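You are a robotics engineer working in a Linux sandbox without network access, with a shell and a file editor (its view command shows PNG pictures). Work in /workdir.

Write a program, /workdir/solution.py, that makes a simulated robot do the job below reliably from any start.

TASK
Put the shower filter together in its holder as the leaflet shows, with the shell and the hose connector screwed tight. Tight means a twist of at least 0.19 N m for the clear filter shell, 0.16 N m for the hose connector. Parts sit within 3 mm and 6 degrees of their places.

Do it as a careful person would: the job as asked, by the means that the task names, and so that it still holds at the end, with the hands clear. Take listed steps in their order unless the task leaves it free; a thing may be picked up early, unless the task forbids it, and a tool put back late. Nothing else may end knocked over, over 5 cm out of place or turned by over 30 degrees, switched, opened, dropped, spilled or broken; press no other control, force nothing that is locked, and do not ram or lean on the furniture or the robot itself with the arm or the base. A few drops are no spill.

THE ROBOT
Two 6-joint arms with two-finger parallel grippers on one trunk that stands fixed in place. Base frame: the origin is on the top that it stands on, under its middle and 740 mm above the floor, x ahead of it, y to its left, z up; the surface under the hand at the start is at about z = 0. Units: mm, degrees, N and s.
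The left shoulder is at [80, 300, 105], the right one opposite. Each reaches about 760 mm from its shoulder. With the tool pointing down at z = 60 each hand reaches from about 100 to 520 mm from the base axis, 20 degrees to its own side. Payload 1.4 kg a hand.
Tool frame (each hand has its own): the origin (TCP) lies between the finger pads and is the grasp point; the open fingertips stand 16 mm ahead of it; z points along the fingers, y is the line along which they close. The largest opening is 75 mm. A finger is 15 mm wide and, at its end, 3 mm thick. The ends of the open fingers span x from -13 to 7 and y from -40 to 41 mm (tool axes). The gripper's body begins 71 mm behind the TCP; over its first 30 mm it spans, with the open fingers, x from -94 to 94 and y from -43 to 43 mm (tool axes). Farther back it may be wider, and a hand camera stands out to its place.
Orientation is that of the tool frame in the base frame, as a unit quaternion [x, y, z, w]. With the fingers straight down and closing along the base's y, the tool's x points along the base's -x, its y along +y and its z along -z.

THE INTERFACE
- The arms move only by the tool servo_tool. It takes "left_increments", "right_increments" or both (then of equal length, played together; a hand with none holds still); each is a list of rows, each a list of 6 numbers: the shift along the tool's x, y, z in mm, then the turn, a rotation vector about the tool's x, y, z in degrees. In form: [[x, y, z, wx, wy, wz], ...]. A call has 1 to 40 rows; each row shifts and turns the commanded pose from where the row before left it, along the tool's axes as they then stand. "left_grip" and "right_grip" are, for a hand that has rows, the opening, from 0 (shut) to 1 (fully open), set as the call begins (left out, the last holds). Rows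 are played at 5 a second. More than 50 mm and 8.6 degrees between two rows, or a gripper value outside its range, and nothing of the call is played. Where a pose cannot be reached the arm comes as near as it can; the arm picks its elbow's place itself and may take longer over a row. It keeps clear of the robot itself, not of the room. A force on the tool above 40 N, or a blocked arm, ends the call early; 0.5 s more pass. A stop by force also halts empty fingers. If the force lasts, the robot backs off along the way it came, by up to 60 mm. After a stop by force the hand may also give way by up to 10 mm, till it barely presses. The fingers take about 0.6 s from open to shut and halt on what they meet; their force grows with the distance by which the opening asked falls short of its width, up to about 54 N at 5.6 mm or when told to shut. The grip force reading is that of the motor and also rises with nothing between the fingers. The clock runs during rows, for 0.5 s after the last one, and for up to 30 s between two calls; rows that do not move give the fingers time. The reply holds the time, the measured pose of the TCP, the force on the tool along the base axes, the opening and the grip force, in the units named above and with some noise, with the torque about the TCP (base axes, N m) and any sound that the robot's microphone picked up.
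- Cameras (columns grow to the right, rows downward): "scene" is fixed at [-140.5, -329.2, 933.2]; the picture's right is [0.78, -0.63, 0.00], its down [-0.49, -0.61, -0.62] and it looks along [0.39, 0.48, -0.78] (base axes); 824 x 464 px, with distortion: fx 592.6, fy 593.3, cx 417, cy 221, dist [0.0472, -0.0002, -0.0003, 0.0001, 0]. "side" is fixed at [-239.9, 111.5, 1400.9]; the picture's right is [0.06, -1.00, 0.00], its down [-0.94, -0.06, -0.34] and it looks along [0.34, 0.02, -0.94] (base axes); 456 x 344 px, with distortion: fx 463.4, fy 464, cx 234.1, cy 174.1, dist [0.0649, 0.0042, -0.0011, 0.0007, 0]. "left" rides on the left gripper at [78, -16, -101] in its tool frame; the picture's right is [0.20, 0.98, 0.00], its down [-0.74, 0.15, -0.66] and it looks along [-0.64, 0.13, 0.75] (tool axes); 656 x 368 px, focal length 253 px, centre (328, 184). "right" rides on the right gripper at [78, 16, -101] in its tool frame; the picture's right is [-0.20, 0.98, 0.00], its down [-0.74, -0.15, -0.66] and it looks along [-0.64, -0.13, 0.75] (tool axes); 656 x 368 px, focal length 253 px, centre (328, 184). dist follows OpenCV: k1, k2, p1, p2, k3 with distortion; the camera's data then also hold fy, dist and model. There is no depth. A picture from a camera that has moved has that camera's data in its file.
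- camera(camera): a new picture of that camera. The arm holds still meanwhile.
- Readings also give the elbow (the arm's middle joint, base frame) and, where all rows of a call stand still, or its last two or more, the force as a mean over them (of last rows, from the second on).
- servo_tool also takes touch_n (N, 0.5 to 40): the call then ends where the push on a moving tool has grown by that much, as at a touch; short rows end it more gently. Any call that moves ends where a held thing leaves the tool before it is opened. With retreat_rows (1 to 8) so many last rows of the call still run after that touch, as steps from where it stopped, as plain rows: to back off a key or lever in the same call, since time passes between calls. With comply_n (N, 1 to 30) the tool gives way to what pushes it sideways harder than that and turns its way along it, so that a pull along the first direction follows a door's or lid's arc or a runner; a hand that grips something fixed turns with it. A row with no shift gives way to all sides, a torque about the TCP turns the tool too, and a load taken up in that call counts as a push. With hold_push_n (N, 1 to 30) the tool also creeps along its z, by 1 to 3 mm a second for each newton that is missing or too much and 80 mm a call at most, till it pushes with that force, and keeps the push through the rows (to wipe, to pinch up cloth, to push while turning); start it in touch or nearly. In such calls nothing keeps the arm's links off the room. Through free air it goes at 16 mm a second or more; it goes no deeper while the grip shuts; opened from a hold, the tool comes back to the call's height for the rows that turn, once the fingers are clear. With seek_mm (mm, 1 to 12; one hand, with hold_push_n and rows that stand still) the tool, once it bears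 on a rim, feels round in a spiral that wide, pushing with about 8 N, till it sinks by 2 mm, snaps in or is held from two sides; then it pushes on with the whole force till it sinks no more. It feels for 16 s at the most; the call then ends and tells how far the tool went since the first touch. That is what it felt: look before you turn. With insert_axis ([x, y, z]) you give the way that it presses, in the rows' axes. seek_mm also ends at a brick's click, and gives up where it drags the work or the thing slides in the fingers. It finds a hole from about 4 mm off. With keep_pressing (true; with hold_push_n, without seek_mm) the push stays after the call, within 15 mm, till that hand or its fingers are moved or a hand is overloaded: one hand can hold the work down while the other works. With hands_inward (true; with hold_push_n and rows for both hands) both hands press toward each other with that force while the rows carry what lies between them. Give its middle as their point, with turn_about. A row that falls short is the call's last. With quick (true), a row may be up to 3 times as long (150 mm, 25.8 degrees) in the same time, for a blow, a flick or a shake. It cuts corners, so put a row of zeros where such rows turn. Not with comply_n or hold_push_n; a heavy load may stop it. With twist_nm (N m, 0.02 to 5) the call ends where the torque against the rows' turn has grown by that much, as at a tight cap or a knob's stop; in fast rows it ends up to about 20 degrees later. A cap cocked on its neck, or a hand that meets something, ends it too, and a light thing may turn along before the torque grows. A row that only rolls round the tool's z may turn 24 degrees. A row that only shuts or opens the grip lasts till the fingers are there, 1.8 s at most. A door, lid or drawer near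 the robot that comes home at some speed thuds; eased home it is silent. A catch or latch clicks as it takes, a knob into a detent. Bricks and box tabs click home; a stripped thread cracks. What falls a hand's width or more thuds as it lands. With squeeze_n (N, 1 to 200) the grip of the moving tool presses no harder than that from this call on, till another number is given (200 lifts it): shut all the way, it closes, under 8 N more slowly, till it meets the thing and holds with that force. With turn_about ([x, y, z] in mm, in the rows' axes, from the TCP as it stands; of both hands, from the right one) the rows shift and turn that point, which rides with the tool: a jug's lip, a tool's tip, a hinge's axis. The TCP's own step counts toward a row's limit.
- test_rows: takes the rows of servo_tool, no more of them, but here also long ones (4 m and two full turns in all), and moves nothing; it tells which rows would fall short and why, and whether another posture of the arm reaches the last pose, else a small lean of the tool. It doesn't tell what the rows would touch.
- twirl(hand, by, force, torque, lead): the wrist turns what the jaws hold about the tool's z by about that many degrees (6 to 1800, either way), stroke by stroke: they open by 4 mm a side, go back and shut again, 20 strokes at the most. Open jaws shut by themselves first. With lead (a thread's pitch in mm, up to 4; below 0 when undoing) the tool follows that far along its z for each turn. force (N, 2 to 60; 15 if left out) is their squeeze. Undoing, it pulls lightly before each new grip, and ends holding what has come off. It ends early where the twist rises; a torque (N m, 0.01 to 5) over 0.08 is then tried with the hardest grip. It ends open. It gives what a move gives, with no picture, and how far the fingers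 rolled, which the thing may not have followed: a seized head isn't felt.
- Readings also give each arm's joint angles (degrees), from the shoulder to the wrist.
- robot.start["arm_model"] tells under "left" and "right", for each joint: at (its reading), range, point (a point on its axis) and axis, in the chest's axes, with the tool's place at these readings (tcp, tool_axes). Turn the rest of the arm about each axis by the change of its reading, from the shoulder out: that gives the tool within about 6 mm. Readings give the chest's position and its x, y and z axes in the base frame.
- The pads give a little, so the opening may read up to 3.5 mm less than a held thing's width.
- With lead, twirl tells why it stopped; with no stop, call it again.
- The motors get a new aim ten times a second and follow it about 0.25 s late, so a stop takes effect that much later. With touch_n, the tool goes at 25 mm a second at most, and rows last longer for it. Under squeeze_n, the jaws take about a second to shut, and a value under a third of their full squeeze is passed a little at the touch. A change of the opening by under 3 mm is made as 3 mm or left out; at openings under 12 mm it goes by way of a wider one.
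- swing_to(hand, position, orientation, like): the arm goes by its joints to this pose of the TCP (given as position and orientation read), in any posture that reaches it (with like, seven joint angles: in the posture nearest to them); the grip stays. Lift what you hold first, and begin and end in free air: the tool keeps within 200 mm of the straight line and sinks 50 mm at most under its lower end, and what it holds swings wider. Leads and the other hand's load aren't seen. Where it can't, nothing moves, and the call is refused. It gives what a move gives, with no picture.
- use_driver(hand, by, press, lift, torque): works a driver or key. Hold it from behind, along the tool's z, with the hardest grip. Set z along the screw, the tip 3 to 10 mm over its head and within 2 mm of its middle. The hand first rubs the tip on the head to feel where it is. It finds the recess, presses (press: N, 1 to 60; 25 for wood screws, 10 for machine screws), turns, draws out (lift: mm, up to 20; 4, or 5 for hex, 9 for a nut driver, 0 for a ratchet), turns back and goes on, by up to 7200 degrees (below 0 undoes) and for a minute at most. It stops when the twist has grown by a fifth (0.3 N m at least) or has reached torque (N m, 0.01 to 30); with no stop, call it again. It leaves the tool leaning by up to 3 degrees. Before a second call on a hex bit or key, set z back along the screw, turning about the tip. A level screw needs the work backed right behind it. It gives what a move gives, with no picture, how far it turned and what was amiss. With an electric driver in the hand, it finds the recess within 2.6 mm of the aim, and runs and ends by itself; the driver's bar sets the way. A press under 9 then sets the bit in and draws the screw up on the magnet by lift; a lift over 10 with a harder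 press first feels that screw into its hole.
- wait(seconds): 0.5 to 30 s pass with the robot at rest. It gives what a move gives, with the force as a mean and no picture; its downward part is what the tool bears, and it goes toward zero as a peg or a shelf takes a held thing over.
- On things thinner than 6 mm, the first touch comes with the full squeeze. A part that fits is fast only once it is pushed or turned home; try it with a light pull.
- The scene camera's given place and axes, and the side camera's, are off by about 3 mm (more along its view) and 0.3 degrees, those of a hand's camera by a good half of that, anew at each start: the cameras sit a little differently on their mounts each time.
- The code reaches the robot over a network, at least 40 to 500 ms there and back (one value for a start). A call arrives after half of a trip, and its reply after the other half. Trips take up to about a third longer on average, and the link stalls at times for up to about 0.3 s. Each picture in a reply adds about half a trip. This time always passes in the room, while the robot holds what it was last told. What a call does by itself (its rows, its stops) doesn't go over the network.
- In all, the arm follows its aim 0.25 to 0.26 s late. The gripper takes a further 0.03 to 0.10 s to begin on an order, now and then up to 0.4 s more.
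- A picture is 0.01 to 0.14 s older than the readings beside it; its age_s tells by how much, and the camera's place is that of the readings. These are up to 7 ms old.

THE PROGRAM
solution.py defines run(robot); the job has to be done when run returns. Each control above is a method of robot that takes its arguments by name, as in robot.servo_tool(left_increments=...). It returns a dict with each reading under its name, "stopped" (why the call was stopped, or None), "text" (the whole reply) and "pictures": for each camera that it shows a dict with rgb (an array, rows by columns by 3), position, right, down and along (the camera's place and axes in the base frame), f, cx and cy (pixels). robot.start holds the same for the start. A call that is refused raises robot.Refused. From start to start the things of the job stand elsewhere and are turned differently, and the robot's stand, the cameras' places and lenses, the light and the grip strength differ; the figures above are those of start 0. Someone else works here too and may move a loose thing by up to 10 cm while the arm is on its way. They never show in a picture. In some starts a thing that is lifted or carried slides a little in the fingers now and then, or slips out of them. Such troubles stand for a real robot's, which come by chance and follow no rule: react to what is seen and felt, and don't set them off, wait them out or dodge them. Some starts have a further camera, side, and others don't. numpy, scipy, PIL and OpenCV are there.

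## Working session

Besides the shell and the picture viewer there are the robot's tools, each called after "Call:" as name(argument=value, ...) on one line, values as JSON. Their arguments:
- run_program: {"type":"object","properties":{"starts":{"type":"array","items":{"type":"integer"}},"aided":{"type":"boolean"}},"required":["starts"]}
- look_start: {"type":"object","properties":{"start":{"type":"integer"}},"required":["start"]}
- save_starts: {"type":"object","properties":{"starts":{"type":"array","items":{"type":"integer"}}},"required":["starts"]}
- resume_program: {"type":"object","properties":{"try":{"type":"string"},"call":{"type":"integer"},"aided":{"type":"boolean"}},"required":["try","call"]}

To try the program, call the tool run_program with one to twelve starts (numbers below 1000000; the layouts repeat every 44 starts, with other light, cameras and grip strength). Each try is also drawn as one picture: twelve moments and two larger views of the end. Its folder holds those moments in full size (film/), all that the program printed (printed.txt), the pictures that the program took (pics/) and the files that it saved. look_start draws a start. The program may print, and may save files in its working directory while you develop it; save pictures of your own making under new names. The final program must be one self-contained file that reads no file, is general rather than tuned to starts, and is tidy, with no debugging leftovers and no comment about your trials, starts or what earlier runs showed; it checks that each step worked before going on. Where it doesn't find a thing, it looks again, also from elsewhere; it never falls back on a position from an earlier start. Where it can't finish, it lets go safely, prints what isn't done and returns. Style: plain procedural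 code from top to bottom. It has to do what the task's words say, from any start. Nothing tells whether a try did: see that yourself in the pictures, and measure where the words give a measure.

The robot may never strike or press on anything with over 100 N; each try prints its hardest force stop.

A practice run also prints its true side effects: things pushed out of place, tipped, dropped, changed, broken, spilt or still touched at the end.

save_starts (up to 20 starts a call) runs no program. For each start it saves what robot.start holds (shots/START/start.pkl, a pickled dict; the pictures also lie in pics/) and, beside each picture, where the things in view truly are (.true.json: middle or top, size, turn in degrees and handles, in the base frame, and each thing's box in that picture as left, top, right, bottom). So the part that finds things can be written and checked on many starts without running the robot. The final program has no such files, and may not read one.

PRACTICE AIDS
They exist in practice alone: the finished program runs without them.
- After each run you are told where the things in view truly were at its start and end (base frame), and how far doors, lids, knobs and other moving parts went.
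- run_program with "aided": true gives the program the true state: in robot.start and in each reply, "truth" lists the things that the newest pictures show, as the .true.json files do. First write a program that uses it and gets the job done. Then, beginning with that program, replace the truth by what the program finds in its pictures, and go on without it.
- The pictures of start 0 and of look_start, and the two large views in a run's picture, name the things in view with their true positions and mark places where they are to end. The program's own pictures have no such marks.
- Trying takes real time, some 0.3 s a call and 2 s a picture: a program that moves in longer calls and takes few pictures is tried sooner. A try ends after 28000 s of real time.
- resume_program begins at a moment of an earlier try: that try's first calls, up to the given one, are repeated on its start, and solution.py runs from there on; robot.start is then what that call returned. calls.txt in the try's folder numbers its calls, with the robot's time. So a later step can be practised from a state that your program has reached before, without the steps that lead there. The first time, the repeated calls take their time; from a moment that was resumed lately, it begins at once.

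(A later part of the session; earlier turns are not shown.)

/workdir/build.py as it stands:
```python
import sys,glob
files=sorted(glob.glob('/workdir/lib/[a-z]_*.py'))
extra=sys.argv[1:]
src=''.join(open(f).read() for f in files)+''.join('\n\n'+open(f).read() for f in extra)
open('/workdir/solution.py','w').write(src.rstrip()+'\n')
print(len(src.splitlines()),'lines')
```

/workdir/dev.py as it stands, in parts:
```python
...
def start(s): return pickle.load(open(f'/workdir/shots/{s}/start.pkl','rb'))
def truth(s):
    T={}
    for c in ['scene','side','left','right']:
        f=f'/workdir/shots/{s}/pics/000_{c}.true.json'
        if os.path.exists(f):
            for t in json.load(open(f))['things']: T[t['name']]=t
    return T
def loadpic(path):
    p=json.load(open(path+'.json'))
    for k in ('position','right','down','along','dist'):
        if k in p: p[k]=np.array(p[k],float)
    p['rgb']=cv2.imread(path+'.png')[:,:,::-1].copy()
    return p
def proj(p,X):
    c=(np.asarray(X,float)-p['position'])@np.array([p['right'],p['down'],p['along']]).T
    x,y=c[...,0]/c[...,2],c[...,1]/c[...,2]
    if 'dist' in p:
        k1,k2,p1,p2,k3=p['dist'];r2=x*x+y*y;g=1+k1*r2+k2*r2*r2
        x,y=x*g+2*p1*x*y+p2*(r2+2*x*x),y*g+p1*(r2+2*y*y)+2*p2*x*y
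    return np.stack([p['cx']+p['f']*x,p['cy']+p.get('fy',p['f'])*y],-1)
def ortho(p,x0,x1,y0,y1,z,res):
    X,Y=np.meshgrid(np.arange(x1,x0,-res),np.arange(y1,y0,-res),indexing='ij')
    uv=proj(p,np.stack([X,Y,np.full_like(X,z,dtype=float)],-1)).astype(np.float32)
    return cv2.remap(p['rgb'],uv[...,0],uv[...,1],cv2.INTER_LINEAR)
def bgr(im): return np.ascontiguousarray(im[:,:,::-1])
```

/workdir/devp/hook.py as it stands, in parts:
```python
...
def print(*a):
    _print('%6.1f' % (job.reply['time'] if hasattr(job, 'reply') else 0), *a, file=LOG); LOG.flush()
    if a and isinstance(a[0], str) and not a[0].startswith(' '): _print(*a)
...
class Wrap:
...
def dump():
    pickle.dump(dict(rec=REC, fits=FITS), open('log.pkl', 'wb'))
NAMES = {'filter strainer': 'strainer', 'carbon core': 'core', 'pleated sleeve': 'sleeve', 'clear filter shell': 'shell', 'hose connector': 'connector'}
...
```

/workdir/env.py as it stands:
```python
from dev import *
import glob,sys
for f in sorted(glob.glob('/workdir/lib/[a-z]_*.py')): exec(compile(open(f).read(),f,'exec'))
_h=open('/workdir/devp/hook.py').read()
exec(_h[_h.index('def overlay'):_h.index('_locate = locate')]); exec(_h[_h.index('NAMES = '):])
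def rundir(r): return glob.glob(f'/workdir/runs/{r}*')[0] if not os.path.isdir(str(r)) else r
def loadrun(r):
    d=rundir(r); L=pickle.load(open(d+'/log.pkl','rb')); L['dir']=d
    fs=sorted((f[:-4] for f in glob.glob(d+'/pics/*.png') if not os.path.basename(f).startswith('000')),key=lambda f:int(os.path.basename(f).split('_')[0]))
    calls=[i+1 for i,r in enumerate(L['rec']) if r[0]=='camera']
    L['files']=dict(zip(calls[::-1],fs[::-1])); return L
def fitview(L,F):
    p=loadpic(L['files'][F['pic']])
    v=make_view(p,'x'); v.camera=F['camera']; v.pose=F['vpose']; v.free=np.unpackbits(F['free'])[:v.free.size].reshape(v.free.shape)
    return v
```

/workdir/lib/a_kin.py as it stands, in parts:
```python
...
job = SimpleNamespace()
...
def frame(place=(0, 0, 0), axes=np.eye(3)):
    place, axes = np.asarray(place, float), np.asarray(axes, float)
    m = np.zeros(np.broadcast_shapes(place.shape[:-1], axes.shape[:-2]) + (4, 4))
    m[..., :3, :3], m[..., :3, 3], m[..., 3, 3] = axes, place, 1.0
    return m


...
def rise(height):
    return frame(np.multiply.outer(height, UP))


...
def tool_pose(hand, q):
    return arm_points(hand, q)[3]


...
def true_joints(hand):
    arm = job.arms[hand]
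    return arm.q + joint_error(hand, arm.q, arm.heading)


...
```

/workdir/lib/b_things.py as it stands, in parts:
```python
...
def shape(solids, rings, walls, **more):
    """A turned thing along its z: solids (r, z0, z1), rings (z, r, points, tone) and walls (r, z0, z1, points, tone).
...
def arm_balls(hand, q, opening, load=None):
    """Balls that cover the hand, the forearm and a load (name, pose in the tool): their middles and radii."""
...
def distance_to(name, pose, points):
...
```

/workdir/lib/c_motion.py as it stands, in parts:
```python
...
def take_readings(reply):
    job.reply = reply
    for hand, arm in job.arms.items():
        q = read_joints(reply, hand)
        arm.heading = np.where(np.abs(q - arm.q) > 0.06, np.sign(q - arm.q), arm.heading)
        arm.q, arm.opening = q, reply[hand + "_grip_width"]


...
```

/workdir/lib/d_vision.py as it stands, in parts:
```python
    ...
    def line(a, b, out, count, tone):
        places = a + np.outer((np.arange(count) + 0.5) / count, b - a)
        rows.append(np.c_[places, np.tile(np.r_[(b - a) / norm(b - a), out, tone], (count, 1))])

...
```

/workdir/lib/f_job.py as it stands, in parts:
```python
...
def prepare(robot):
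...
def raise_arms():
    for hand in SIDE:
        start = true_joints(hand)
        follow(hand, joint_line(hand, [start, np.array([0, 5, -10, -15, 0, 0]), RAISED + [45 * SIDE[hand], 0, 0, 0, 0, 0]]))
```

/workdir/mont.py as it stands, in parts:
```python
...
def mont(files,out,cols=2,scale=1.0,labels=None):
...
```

```bash
cd /workdir; cat > t3.py <<'EOF'
from env import *
L=loadrun('011_start13')
ims=[bgr(loadpic(L['files'][k])['rgb']) for k in sorted(L['files']) if 225<k<275]
lab=[str(k) for k in sorted(L['files']) if 225<k<275]
mont(ims,'v/a.png',3,labels=lab)
for i in range(226,265):
    k,kw,o=L['rec'][i]
    if k=='servo_tool':
        h='right'
        print(i+1,round(o['time'],1),len(kw.get('right_increments',[])),np.array(o[h+'_position']),np.array(o[h+'_joint angles']),o.get(h+'_mean force'),o['stopped'],[l for l in o['text'].split('\n') if 'heard' in l])
EOF
python3 t3.py
```

```text
227 441.4 9 [292.6  56.3 116.7] [56.4 20.8  0.  82.5 52.2 88.1 -2.2] [-2.19, -2.74, 0.58] None []
228 443.4 5 [290.2  55.7 119.9] [56.9 17.5  0.  87.1 47.9 89.  -2.1] [1.71, 1.68, 2.5] None []
229 445.2 4 [291.4  56.  119.5] [56.8 17.5  0.  87.2 47.6 89.1 -2.2] [0.11, -0.25, -0.82] None []
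230 447.6 7 [293.7  58.1 152.3] [56.7 17.8  0.  79.5 54.1 89.  -2.2] [-1.49, -2.57, -1.7] None []
234 454.4 18 [169.6  56.8  96.3] [68.  36.3  0.  64.5 83.4 85.8 27.3] [-1.51, -3.21, 0.92] None []
235 456.2 4 [169.2  59.9  96.2] [68.1 37.2  0.  63.  84.1 85.8 28.1] [-1.97, -3.7, 2.7] None []
236 458.0 4 [168.9  59.4  96. ] [68.1 37.3  0.  63.  84.3 85.7 28.1] [-0.87, -1.79, 5.11] None []
237 459.8 4 [169.   60.   95.7] [68.1 37.3  0.  63.  84.1 85.7 28.1] [-1.06, -2.17, 5.8] None []
238 461.6 4 [169.2  60.1  95.7] [68.1 37.3  0.  63.  84.1 85.7 28.1] [-1.21, -1.97, 5.46] None []
239 463.4 4 [169.4  60.2  95.5] [68.1 37.3  0.  63.  84.  85.7 28.1] [-1.01, -1.46, 5.94] None []
240 465.2 4 [169.3  59.5  95.7] [68.  37.3  0.  63.  84.2 85.6 28.1] [-1.17, -1.8, 5.93] None []
241 466.9 4 [172.2  58.7  94.9] [67.9 37.4  0.  63.  84.1 86.5 28.1] [-1.04, -1.26, 4.35] None []
242 468.9 4 [170.9  59.4  95. ] [67.9 37.4  0.  63.  84.2 86.  28.1] [-2.0, -2.87, 4.73] None []
244 471.5 4 [152.1  66.2  96.3] [70.1 35.   0.  66.3 80.9 84.2 29.1] [0.9, 3.4, 4.81] None []
245 473.4 4 [156.3  60.7  93.6] [69.8 35.5  0.  66.3 82.  85.5 29.5] [-2.0, -1.58, 4.72] None []
246 475.2 4 [157.   61.2  93.6] [69.8 35.5  0.  66.3 81.8 85.7 29.5] [-1.57, -1.41, 5.45] None []
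247 477.0 4 [156.8  61.7  93.5] [69.8 35.6  0.  66.2 81.7 85.6 29.5] [-1.95, -2.07, 5.46] None []
248 478.8 4 [157.5  63.4  93.1] [69.8 35.8  0.  65.8 81.6 85.6 29.5] [-1.93, -2.01, 5.26] None []
249 480.5 4 [156.8  62.   93.4] [69.8 35.8  0.  65.8 82.  85.5 29.5] [-1.94, -2.05, 4.67] None []
250 482.3 4 [156.9  62.9  93.2] [69.8 36.1  0.  65.4 82.2 85.6 29.5] [-1.9, -2.38, 5.04] None []
251 484.1 4 [157.   62.3  93.5] [69.8 36.3  0.  65.1 82.6 85.7 29.5] [-2.17, -2.28, 4.74] None []
252 485.9 4 [156.9  62.7  93.6] [69.8 36.7  0.  64.5 83.  85.6 29.5] [-2.16, -1.85, 5.04] None []
254 488.6 5 [155.5  62.3  93. ] [69.9 34.3  0.  68.1 80.  85.5 30.2] [-0.75, 3.55, 10.01] None []
255 491.4 9 [138.5  47.1  23.1] [70.7 36.4  0.  82.1 68.7 83.5 30.2] [0.09, -0.33, 0.6] None []
256 493.2 4 [146.9  55.8  31.8] [70.  36.2  0.  79.7 69.1 83.9 30.4] [-0.55, -0.52, -0.95] None []
257 495.0 4 [147.8  53.9  32.3] [70.1 36.2  0.  79.7 69.5 84.5 30.4] [0.84, 1.93, -0.49] None []
258 496.8 4 [146.9  53.6  35.9] [70.1 35.7  0.  79.7 69.8 84.2 30.4] [0.8, 1.83, -0.75] None []
259 499.2 7 [146.4  53.   35.8] [70.  35.7  0.  79.7 69.9 84.1 30.4] [-0.2, 0.24, -0.01] None []
260 501.4 6 [145.4  50.3  52.3] [70.3 34.2  0.  78.2 72.8 84.7 30.7] [0.42, 0.17, -2.19] None []
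262 511.3 40 [281.   41.1 216.3] [ 54.6 -19.9   0.  137.3 -19.4  84.    0.1] None None []
263 512.7 2 [281.4  41.2 216.9] [ 54.6 -19.9   0.  137.4 -19.6  84.    0.1] [-0.63, 0.18, 0.73] None []
265 515.3 4 [283.3  41.1 215.7] [ 53.9 -19.6   0.  139.2 -23.6  82.9   0. ] [-0.43, 0.58, 0.78] None []
```

View /workdir/v/a.png

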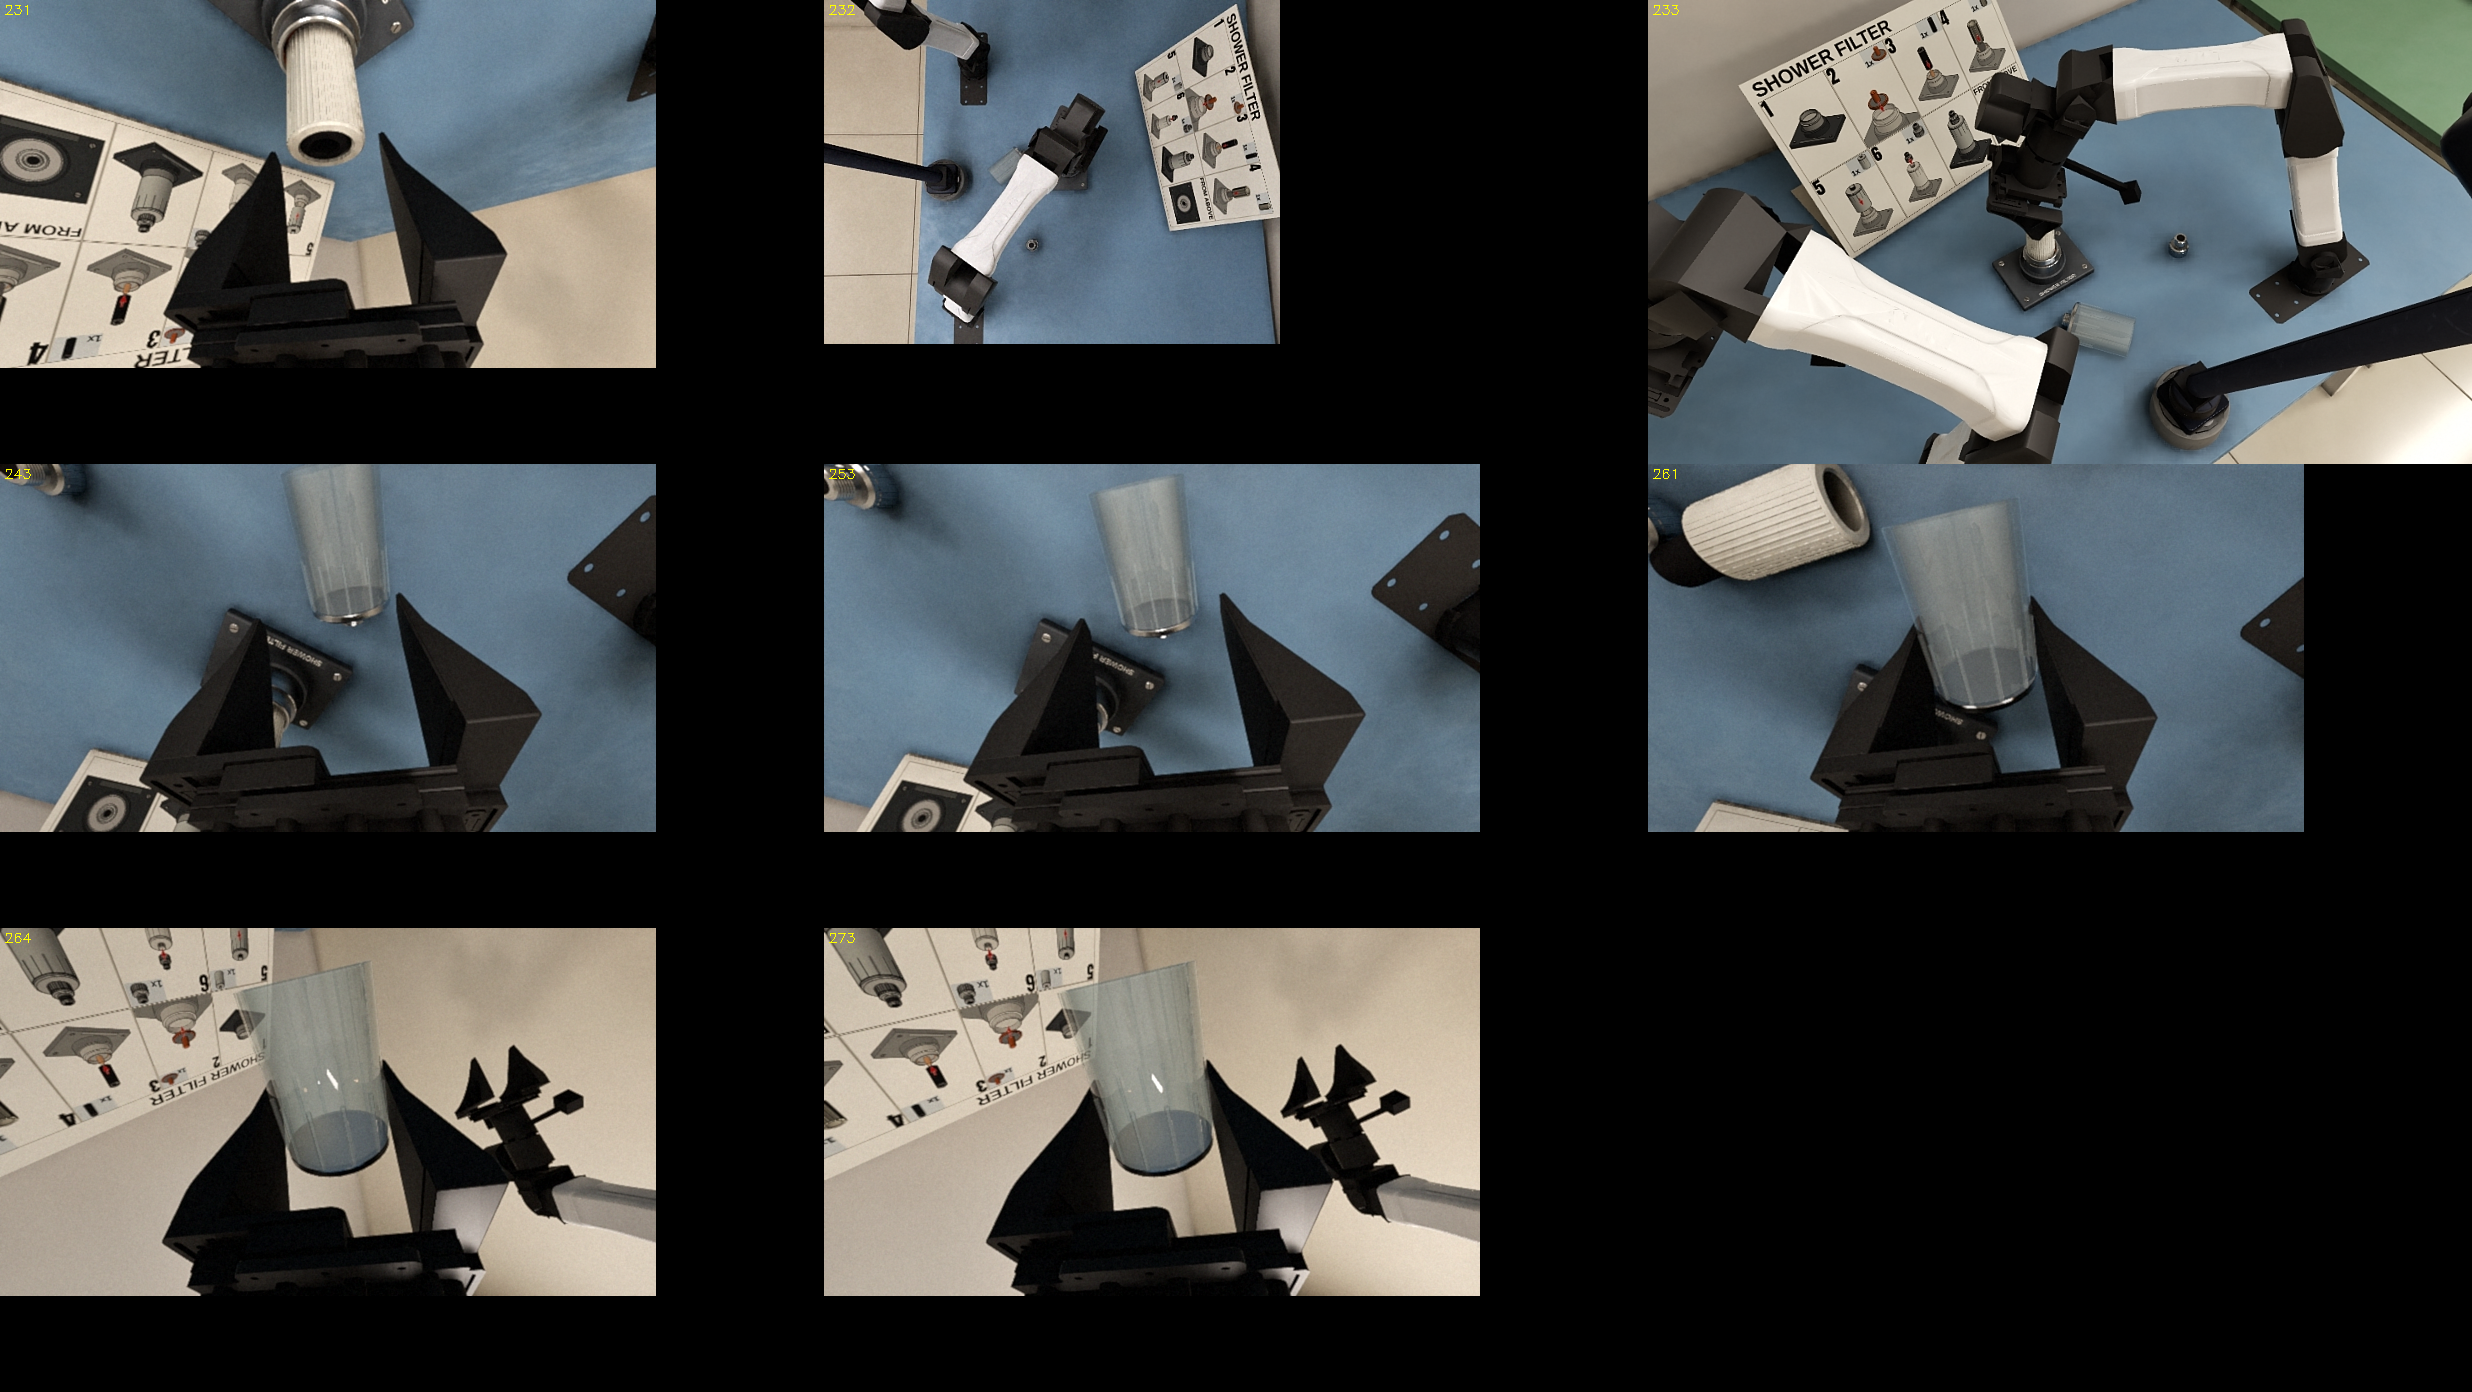

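```bash
cd /workdir; cat > t3.py <<'EOF'
from env import *
L=loadrun('011_start13')
class R: start=start(13)
prepare(R)
job.arms['right'].errors=np.array([[-0.91, 1.22, -0.18, 3.41, -0.04, 1.32], [-0.0, 0.08, -0.22, 0.88, -0.16, -0.01], [-0.13, -0.1, -0.04, -0.08, -0.04, -0.06], [0.29, 0.97, -0.37, -0.0, -0.04, -0.05]])
H=frame([291.4,39,0])
for i in range(233,260):
    k,kw,o=L['rec'][i]
    if k=='servo_tool':
        take_readings(o)
        q=true_joints('right'); T=tool_pose('right',q)
        m,r=arm_balls('right',q,75.)
        d=distance_to('sleeve',H@rise(55.),m)-r
        print(i+1,T[:3,3],d.min().round(1),d.argmin(),(inv(T)@H@rise(130.))[:3,3],T[:3,2],o['right_mean force'])
EOF
python3 t3.py; cut -c1-200 runs/011_start2/log.txt | grep -v "  fit .* holder" | tail -32
```

```text
234 [172.3   42.94  93.4 ] 7.2 22 [-80.73 -80.65 -50.18] [-0.12 -0.1  -0.99] [-1.51, -3.21, 0.92]
235 [172.07  46.09  93.34] 8.2 22 [-79.73 -82.28 -50.07] [-0.12 -0.11 -0.99] [-1.97, -3.7, 2.7]
236 [171.7   45.54  93.14] 7.8 22 [-80.14 -82.1  -50.66] [-0.13 -0.11 -0.99] [-0.87, -1.79, 5.11]
237 [171.6   45.57  93.02] 7.7 22 [-80.15 -82.2  -50.79] [-0.13 -0.11 -0.99] [-1.06, -2.17, 5.8]
238 [171.75  45.62  93.01] 7.7 22 [-80.04 -82.12 -50.76] [-0.13 -0.11 -0.99] [-1.21, -1.97, 5.46]
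239 [171.91  45.78  92.8 ] 7.5 22 [-79.82 -82.08 -50.98] [-0.13 -0.11 -0.99] [-1.01, -1.46, 5.94]
240 [170.55  46.2   92.88] 8.6 22 [-80.3  -83.52 -51.1 ] [-0.13 -0.11 -0.99] [-1.17, -1.8, 5.93]
241 [173.    44.89  92.28] 7.4 22 [-79.54 -81.47 -50.11] [-0.11 -0.12 -0.99] [-1.04, -1.26, 4.35]
242 [171.85  45.34  92.38] 7.6 22 [-79.91 -82.27 -50.92] [-0.12 -0.11 -0.99] [-2.0, -2.87, 4.73]
244 [155.24  52.02  92.24] 20.7 22 [-87.31 -97.62 -54.6 ] [-0.13 -0.07 -0.99] [0.9, 3.4, 4.81]
245 [157.66  47.65  90.97] 17.2 22 [-88.77 -93.27 -53.91] [-0.12 -0.1  -0.99] [-2.0, -1.58, 4.72]
246 [158.11  47.51  91.03] 17.1 22 [-88.59 -93.07 -53.36] [-0.12 -0.1  -0.99] [-1.57, -1.41, 5.45]
247 [158.09  47.73  90.56] 17.0 22 [-88.41 -93.19 -53.87] [-0.12 -0.1  -0.99] [-1.95, -2.07, 5.46]
248 [158.79  49.39  90.15] 17.4 22 [-86.88 -94.01 -53.82] [-0.12 -0.09 -0.99] [-1.93, -2.01, 5.26]
249 [158.28  48.62  90.37] 17.1 22 [-87.62 -93.66 -54.15] [-0.12 -0.1  -0.99] [-1.94, -2.05, 4.67]
250 [158.29  49.53  90.21] 17.6 22 [-86.93 -94.43 -54.21] [-0.12 -0.1  -0.99] [-1.9, -2.38, 5.04]
251 [158.37  49.    90.55] 17.6 22 [-87.06 -94.21 -53.85] [-0.12 -0.1  -0.99] [-2.17, -2.28, 4.74]
252 [158.51  49.39  90.58] 17.7 22 [-86.53 -94.5  -53.9 ] [-0.12 -0.11 -0.99] [-2.16, -1.85, 5.04]
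254 [158.43  47.97  89.02] 15.5 22 [-89.77 -91.43 -54.98] [-0.11 -0.08 -0.99] [-0.75, 3.55, 10.01]
255 [141.26  32.71  21.56] 21.4 22 [ -91.51  -91.87 -132.39] [-0.17 -0.14 -0.97] [0.09, -0.33, 0.6]
256 [147.86  41.57  28.15] 18.0 22 [ -87.    -92.32 -122.03] [-0.16 -0.11 -0.98] [-0.55, -0.52, -0.95]
257 [148.69  39.72  28.68] 17.2 22 [ -87.67  -91.81 -120.5 ] [-0.15 -0.12 -0.98] [0.84, 1.93, -0.49]
258 [148.01  39.44  32.19] 17.5 22 [ -89.19  -91.49 -117.48] [-0.15 -0.12 -0.98] [0.8, 1.83, -0.75]
259 [147.61  38.84  32.14] 17.4 22 [ -89.47  -91.08 -118.11] [-0.15 -0.12 -0.98] [-0.2, 0.24, -0.01]
260 [148.    36.11  48.77] 16.4 22 [ -95.25  -89.08 -100.81] [-0.14 -0.12 -0.98] [0.42, 0.17, -2.19]
 214.0    low [0.8 0.8 2. ] 103.4 [1.64, 1.75, 0.91]
 216.4    low [0.2 1.7 2. ] 84.7 [0.97, 0.95, 0.85]
 218.8    low [1.6 0.7 0.5] 66.0 [0.67, 0.55, 0.51]
 218.8   fit 42 pic 132 right see_load sleeve sup 0.45 78 [-0.3  0.1  0.2  0.   0.1  0. ] at [250.3 -15.9  67.4]
 218.8    off [1.09 0.14 3.15] tilt [-0.2  0.1]
 223.3    trimmed [ 0.04 -0.13  0.59]
 223.3   fit 44 pic 136 right see_load sleeve sup 0.43 77 [-0.2 -0.1  0.2  0.   0.1  0. ] at [249.5 -16.2  64.7]
 223.3    off [-0.06 -0.4   0.5 ] tilt [0.4 0.6]
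 223.3    top [249.48 -16.78  60.  ]
 226.0    dip [249.6 -16.8  57.8] 53.0 [-0.87, -2.6, 1.84]
 227.8    low [0.2 0.6 8.6] 49.0 [1.37, 0.76, 3.36]
 227.8 seated sleeve [249.72 -16.16  57.63]
 231.2  truth [{'name': 'pleated sleeve', 'centre': [252.0, -10.0, 93.0], 'size': [41.0, 41.0, 75.0], 'yaw': 140.0, 'tilt': 0, 'foot_top_z': [55.0, 130.0]}]
 240.7   fit 45 pic 147 right see_part shell sup 0.10 115 [  0.3   3.5 -12.1   5.2  -0.   -0. ] at [216.5 142.1  28.7]
 240.7  found shell {'name': 'clear filter shell', 'centre': [228.0, 138.0, 29.0], 'size': [59.0, 59.0, 101.0], 'yaw': -132.0, 'tilt': 90, 'foot_top_z': [-5.0, 63.0]}
 257.3   fit 46 pic 153 left see_part shell sup 0.08 95 [ -1.1 -10.8  17.3   1.6  -0.1   0. ] at [213.8 106.1  30.1]
 257.3  found shell {'name': 'clear filter shell', 'centre': [228.0, 138.0, 29.0], 'size': [59.0, 59.0, 101.0], 'yaw': -132.0, 'tilt': 90, 'foot_top_z': [-5.0, 63.0]}
 262.8   fit 47 pic 158 left see_part shell sup 0.06 155 [-0.6 -7.  -7.4  6.4  0.  -0. ] at [194.5  90.3  29.6]
 262.8  found shell {'name': 'clear filter shell', 'centre': [228.0, 138.0, 29.0], 'size': [59.0, 59.0, 101.0], 'yaw': -132.0, 'tilt': 90, 'foot_top_z': [-5.0, 63.0]}
 264.8   fit 48 pic 162 left see_part shell sup 0.07 169 [ -0.4  -5.2 -14.2  -0.4  -0.    0. ] at [188.6  86.5  29.4]
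 264.8  found shell {'name': 'clear filter shell', 'centre': [228.0, 138.0, 29.0], 'size': [59.0, 59.0, 101.0], 'yaw': -132.0, 'tilt': 90, 'foot_top_z': [-5.0, 63.0]}
 266.8   fit 49 pic 166 left see_part shell sup 0.07 173 [ -0.8  -5.  -12.3  -0.5   0.   -0. ] at [189.7  88.   29.8]
 266.8  found shell {'name': 'clear filter shell', 'centre': [228.0, 138.0, 29.0], 'size': [59.0, 59.0, 101.0], 'yaw': -132.0, 'tilt': 90, 'foot_top_z': [-5.0, 63.0]}
 268.8   fit 50 pic 170 left see_part shell sup 0.07 155 [-1.  -7.  -7.6  6.4 -0.1 -0. ] at [194.3  90.2  30. ]
 268.8  found shell {'name': 'clear filter shell', 'centre': [228.0, 138.0, 29.0], 'size': [59.0, 59.0, 101.0], 'yaw': -132.0, 'tilt': 90, 'foot_top_z': [-5.0, 63.0]}
 268.8 Traceback (most recent call last):
  File "solution.py", line 1082, in run
    hand=take(name); arm=job.arms[hand]
  File "solution.py", line 844, in take
    raise Trouble("could not take the " + name)
<run_path>.Trouble: could not take the shell
```

```bash
cd /workdir; cat > t3.py <<'EOF'
from env import *
rows=[]
for name in NAMES:
    ims=[]
    for s in range(44):
        T=truth(s)
        if name not in T: continue
        p=start(s)['pictures']['scene']
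        uv=proj({k:(np.array(v) if k!='rgb' else v) for k,v in p.items() if v is not None},T[name]['centre']).round().astype(int)
        im=np.pad(p['rgb'],((60,60),(60,60),(0,0)))
        if not(0<=uv[0]<p['rgb'].shape[1] and 0<=uv[1]<p['rgb'].shape[0]): continue
        r=32
        ims.append(bgr(im[uv[1]+60-r:uv[1]+60+r,uv[0]+60-r:uv[0]+60+r]))
    ims=ims[:36]; ims+= [np.zeros_like(ims[0])]*(36-len(ims))
    rows.append(np.hstack(ims[:18])); rows.append(np.hstack(ims[18:]))
cv2.imwrite('v/a.png',cv2.resize(np.vstack(rows),None,fx=1.5,fy=1.5,interpolation=cv2.INTER_CUBIC))
for s in range(0,44,4):
    p=start(s)['pictures']['scene']; print(s,p['rgb'].shape,np.array(p['position']),np.array(p['along']),round(p['f']), [k for k in start(s)['pictures']])
EOF
python3 t3.py
```

```text
0 (464, 824, 3) [-140.5 -329.2  933.2] [ 0.39  0.48 -0.78] 593 ['scene', 'right', 'left', 'side']
4 (464, 824, 3) [-206.   421.7  903.6] [ 0.42 -0.51 -0.75] 639 ['scene', 'right', 'left', 'side']
8 (464, 824, 3) [ -319.4 -1108.9  1288.6] [ 0.35  0.64 -0.69] 639 ['scene', 'right', 'left', 'side']
12 (464, 824, 3) [-187.1  652.6  766.3] [ 0.4  -0.63 -0.67] 610 ['scene', 'right', 'left', 'side']
16 (464, 824, 3) [-258.6 -841.8  928.3] [ 0.43  0.68 -0.59] 639 ['scene', 'right', 'left', 'side']
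20 (464, 824, 3) [-197.   489.7  753.3] [ 0.48 -0.6  -0.64] 639 ['scene', 'right', 'left', 'side']
24 (464, 824, 3) [-165.3 -589.3  683.1] [ 0.49  0.68 -0.55] 639 ['scene', 'right', 'left', 'side']
28 (464, 824, 3) [-355.7  591.2 1019.7] [ 0.53 -0.52 -0.67] 639 ['scene', 'right', 'left', 'side']
32 (464, 824, 3) [-174.4  490.7  703.8] [ 0.52 -0.57 -0.64] 639 ['scene', 'right', 'left', 'side']
36 (464, 824, 3) [-321.   644.   688.1] [ 0.53 -0.63 -0.56] 639 ['scene', 'right', 'left', 'side']
40 (464, 824, 3) [-716.6 -763.  1343.5] [ 0.58  0.44 -0.68] 639 ['scene', 'right', 'left', 'side']
```

View /workdir/v/a.png

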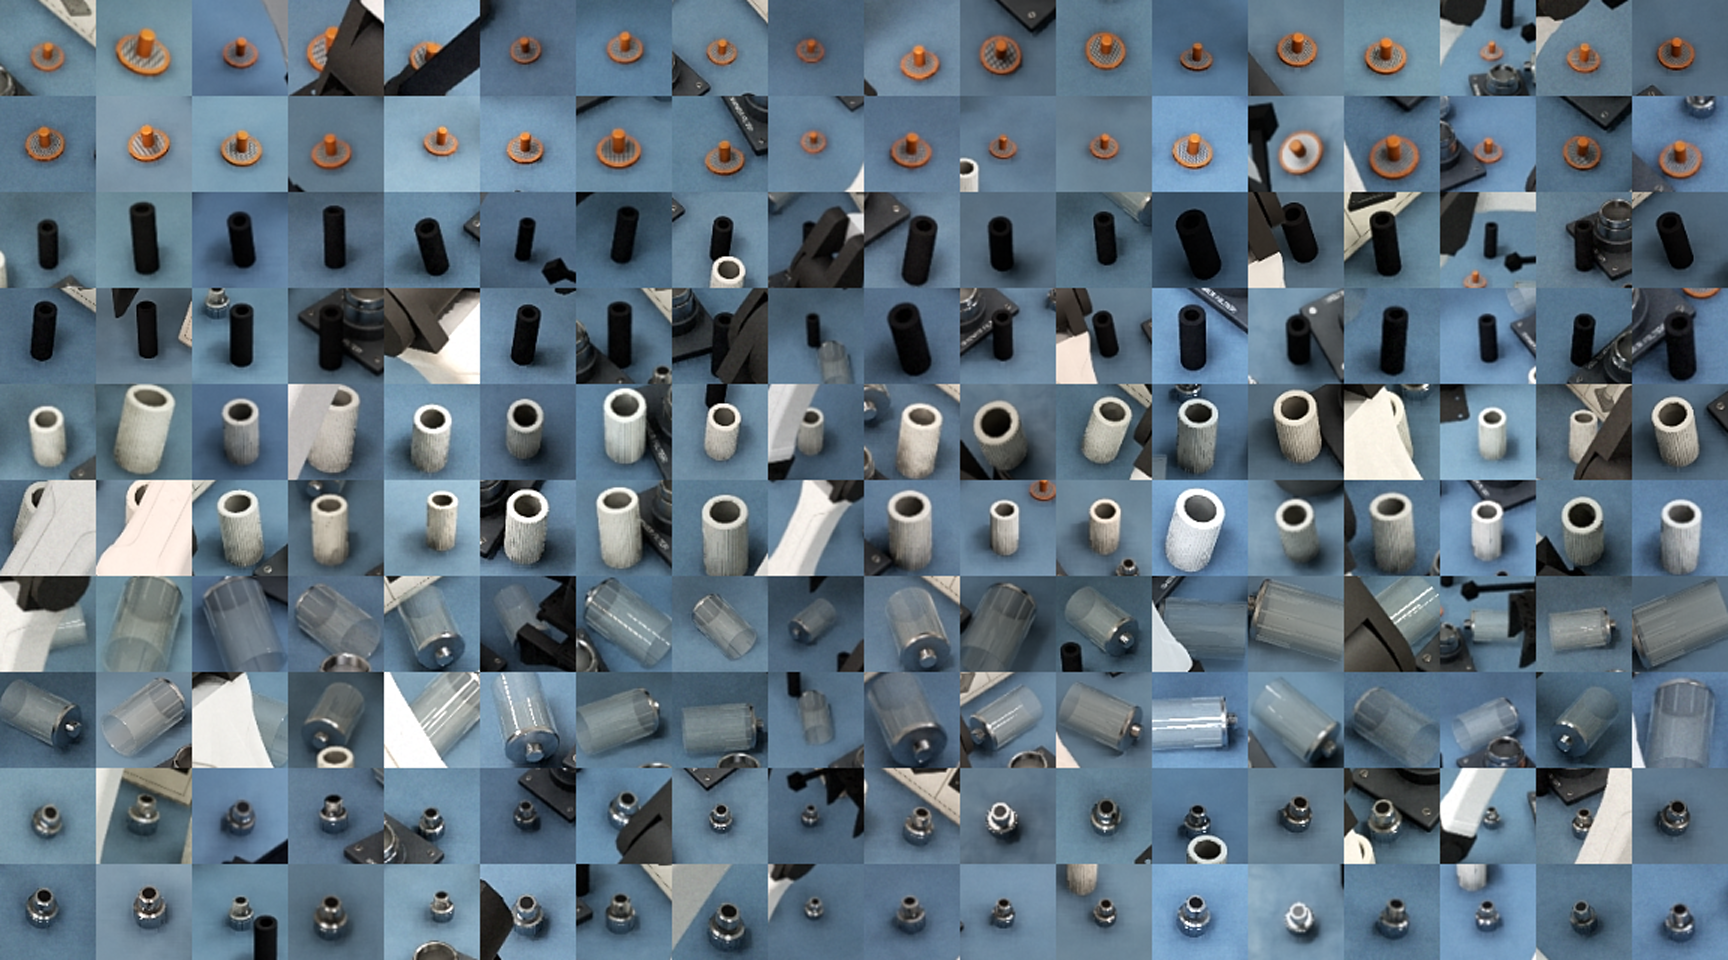

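```bash
cd /workdir; cat > devp/exp8.py <<'EOF'
def run(robot):
    robot=Wrap(robot)
    prepare(robot)
    raise_arms()
    pics={c:robot.camera(camera=c) for c in ('scene','side') if c in robot.start['pictures']}
    pickle.dump(dict(start={k:v for k,v in robot.start.items()},reply=job.reply,pics=pics),open('data.pkl','wb'))
EOF
python3 build.py devp/hook.py devp/exp8.py; df -h /workdir | tail -1
```

```text
1066 lines
/dev/vda        252G  2.0G   80G   3% /
```

Call:
run_program(starts=[44,45,46,47], aided=true)

```text
start 44: the program ran to its end; ended at 10 s after 4 calls; force stops 0; side effects: none; picture: runs/012_start44/film.png
truly, at the start (base frame, mm): filter strainer middle [359.0, 153.0, 14.0], turned -155.0 degrees; carbon core middle [296.0, 243.0, 38.0], turned 176.0 degrees; pleated sleeve middle [206.0, 249.0, 38.0], turned -72.0 degrees; clear filter shell middle [288.0, 506.0, 29.0], turned -24.0 degrees; hose connector middle [245.0, -168.0, 18.0], turned -60.0 degrees; leaflet middle [518.0, 42.0, 133.0], turned -88.0 degrees
truly, at the end (base frame, mm): filter strainer middle [359.0, 153.0, 14.0], turned -155.0 degrees; carbon core middle [296.0, 243.0, 38.0], turned 176.0 degrees; pleated sleeve middle [206.0, 249.0, 38.0], turned -72.0 degrees; clear filter shell middle [288.0, 506.0, 29.0], turned -24.0 degrees; hose connector middle [245.0, -168.0, 18.0], turned -60.0 degrees

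start 45: the program ran to its end; ended at 9 s after 4 calls; force stops 0; side effects: none; picture: runs/012_start45/film.png
truly, at the start (base frame, mm): filter strainer middle [224.0, -382.0, 14.0], turned 20.0 degrees; carbon core middle [209.0, 67.0, 38.0], turned -58.0 degrees; pleated sleeve middle [361.0, -359.0, 38.0], turned 137.0 degrees; clear filter shell middle [152.0, -99.0, 29.0], turned -158.0 degrees; hose connector middle [418.0, -282.0, 18.0], turned -124.0 degrees; leaflet middle [605.0, -121.0, 133.0], turned -100.0 degrees
truly, at the end (base frame, mm): filter strainer middle [224.0, -382.0, 14.0], turned 20.0 degrees; carbon core middle [209.0, 67.0, 38.0], turned -58.0 degrees; pleated sleeve middle [361.0, -359.0, 38.0], turned 137.0 degrees; clear filter shell middle [152.0, -99.0, 29.0], turned -158.0 degrees; hose connector middle [418.0, -282.0, 18.0], turned -124.0 degrees

start 46: the program ran to its end; ended at 9 s after 4 calls; force stops 0; side effects: none; picture: runs/012_start46/film.png
truly, at the start (base frame, mm): filter strainer middle [216.0, -373.0, 14.0], turned 1.0 degrees; carbon core middle [306.0, -123.0, 38.0], turned -140.0 degrees; pleated sleeve middle [298.0, -263.0, 38.0], turned 92.0 degrees; clear filter shell middle [263.0, 100.0, 29.0], turned 141.0 degrees; hose connector middle [43.0, -108.0, 18.0], turned -85.0 degrees; leaflet middle [500.0, -48.0, 133.0], turned -85.0 degrees
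truly, at the end (base frame, mm): filter strainer middle [216.0, -373.0, 14.0], turned 1.0 degrees; carbon core middle [306.0, -123.0, 38.0], turned -140.0 degrees; pleated sleeve middle [298.0, -263.0, 38.0], turned 92.0 degrees; clear filter shell middle [263.0, 100.0, 29.0], turned 141.0 degrees; hose connector middle [43.0, -108.0, 18.0], turned -85.0 degrees

start 47: the program ran to its end; ended at 9 s after 4 calls; force stops 0; side effects: none; picture: runs/012_start47/film.png
truly, at the start (base frame, mm): filter strainer middle [115.0, -189.0, 14.0], turned 133.0 degrees; carbon core middle [358.0, 189.0, 38.0], turned 177.0 degrees; pleated sleeve middle [354.0, -188.0, 38.0], turned 168.0 degrees; clear filter shell middle [385.0, 51.0, 29.0], turned -96.0 degrees; hose connector middle [278.0, 54.0, 18.0], turned 123.0 degrees; leaflet middle [625.0, -75.0, 133.0], turned -93.0 degrees
truly, at the end (base frame, mm): filter strainer middle [115.0, -189.0, 14.0], turned 133.0 degrees; carbon core middle [358.0, 189.0, 38.0], turned 177.0 degrees; pleated sleeve middle [354.0, -188.0, 38.0], turned 168.0 degrees; clear filter shell middle [385.0, 51.0, 29.0], turned -96.0 degrees; hose connector middle [278.0, 54.0, 18.0], turned 123.0 degrees
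```

```bash
cd /workdir; cat > t3.py <<'EOF'
from env import *
ims=[]
for s in (44,45,47):
    D=pickle.load(open(f'runs/012_start{s}/data.pkl','rb'))
    for c in ('side','scene'):
        p=D['pics'][c]['pictures'][c]; p={k:(np.array(v) if k!='rgb' else v) for k,v in p.items() if v is not None}
        im=bgr(ortho(p,-200,900,-900,900,0,2.5))
        for x in range(-200,900,100): cv2.line(im,(0,int((900-x)/2.5)),(8,int((900-x)/2.5)),(0,0,255)); cv2.putText(im,str(x),(8,int((900-x)/2.5)+4),0,.35,(0,0,255))
        for y in range(-900,900,100): cv2.line(im,(int((900-y)/2.5),0),(int((900-y)/2.5),8),(0,0,255)); cv2.putText(im,str(y//100),(int((900-y)/2.5)-4,18),0,.35,(0,0,255))
        ims.append(im)
mont(ims,'v/a.png',2)
EOF
python3 t3.py
```

```text
(no output)
```

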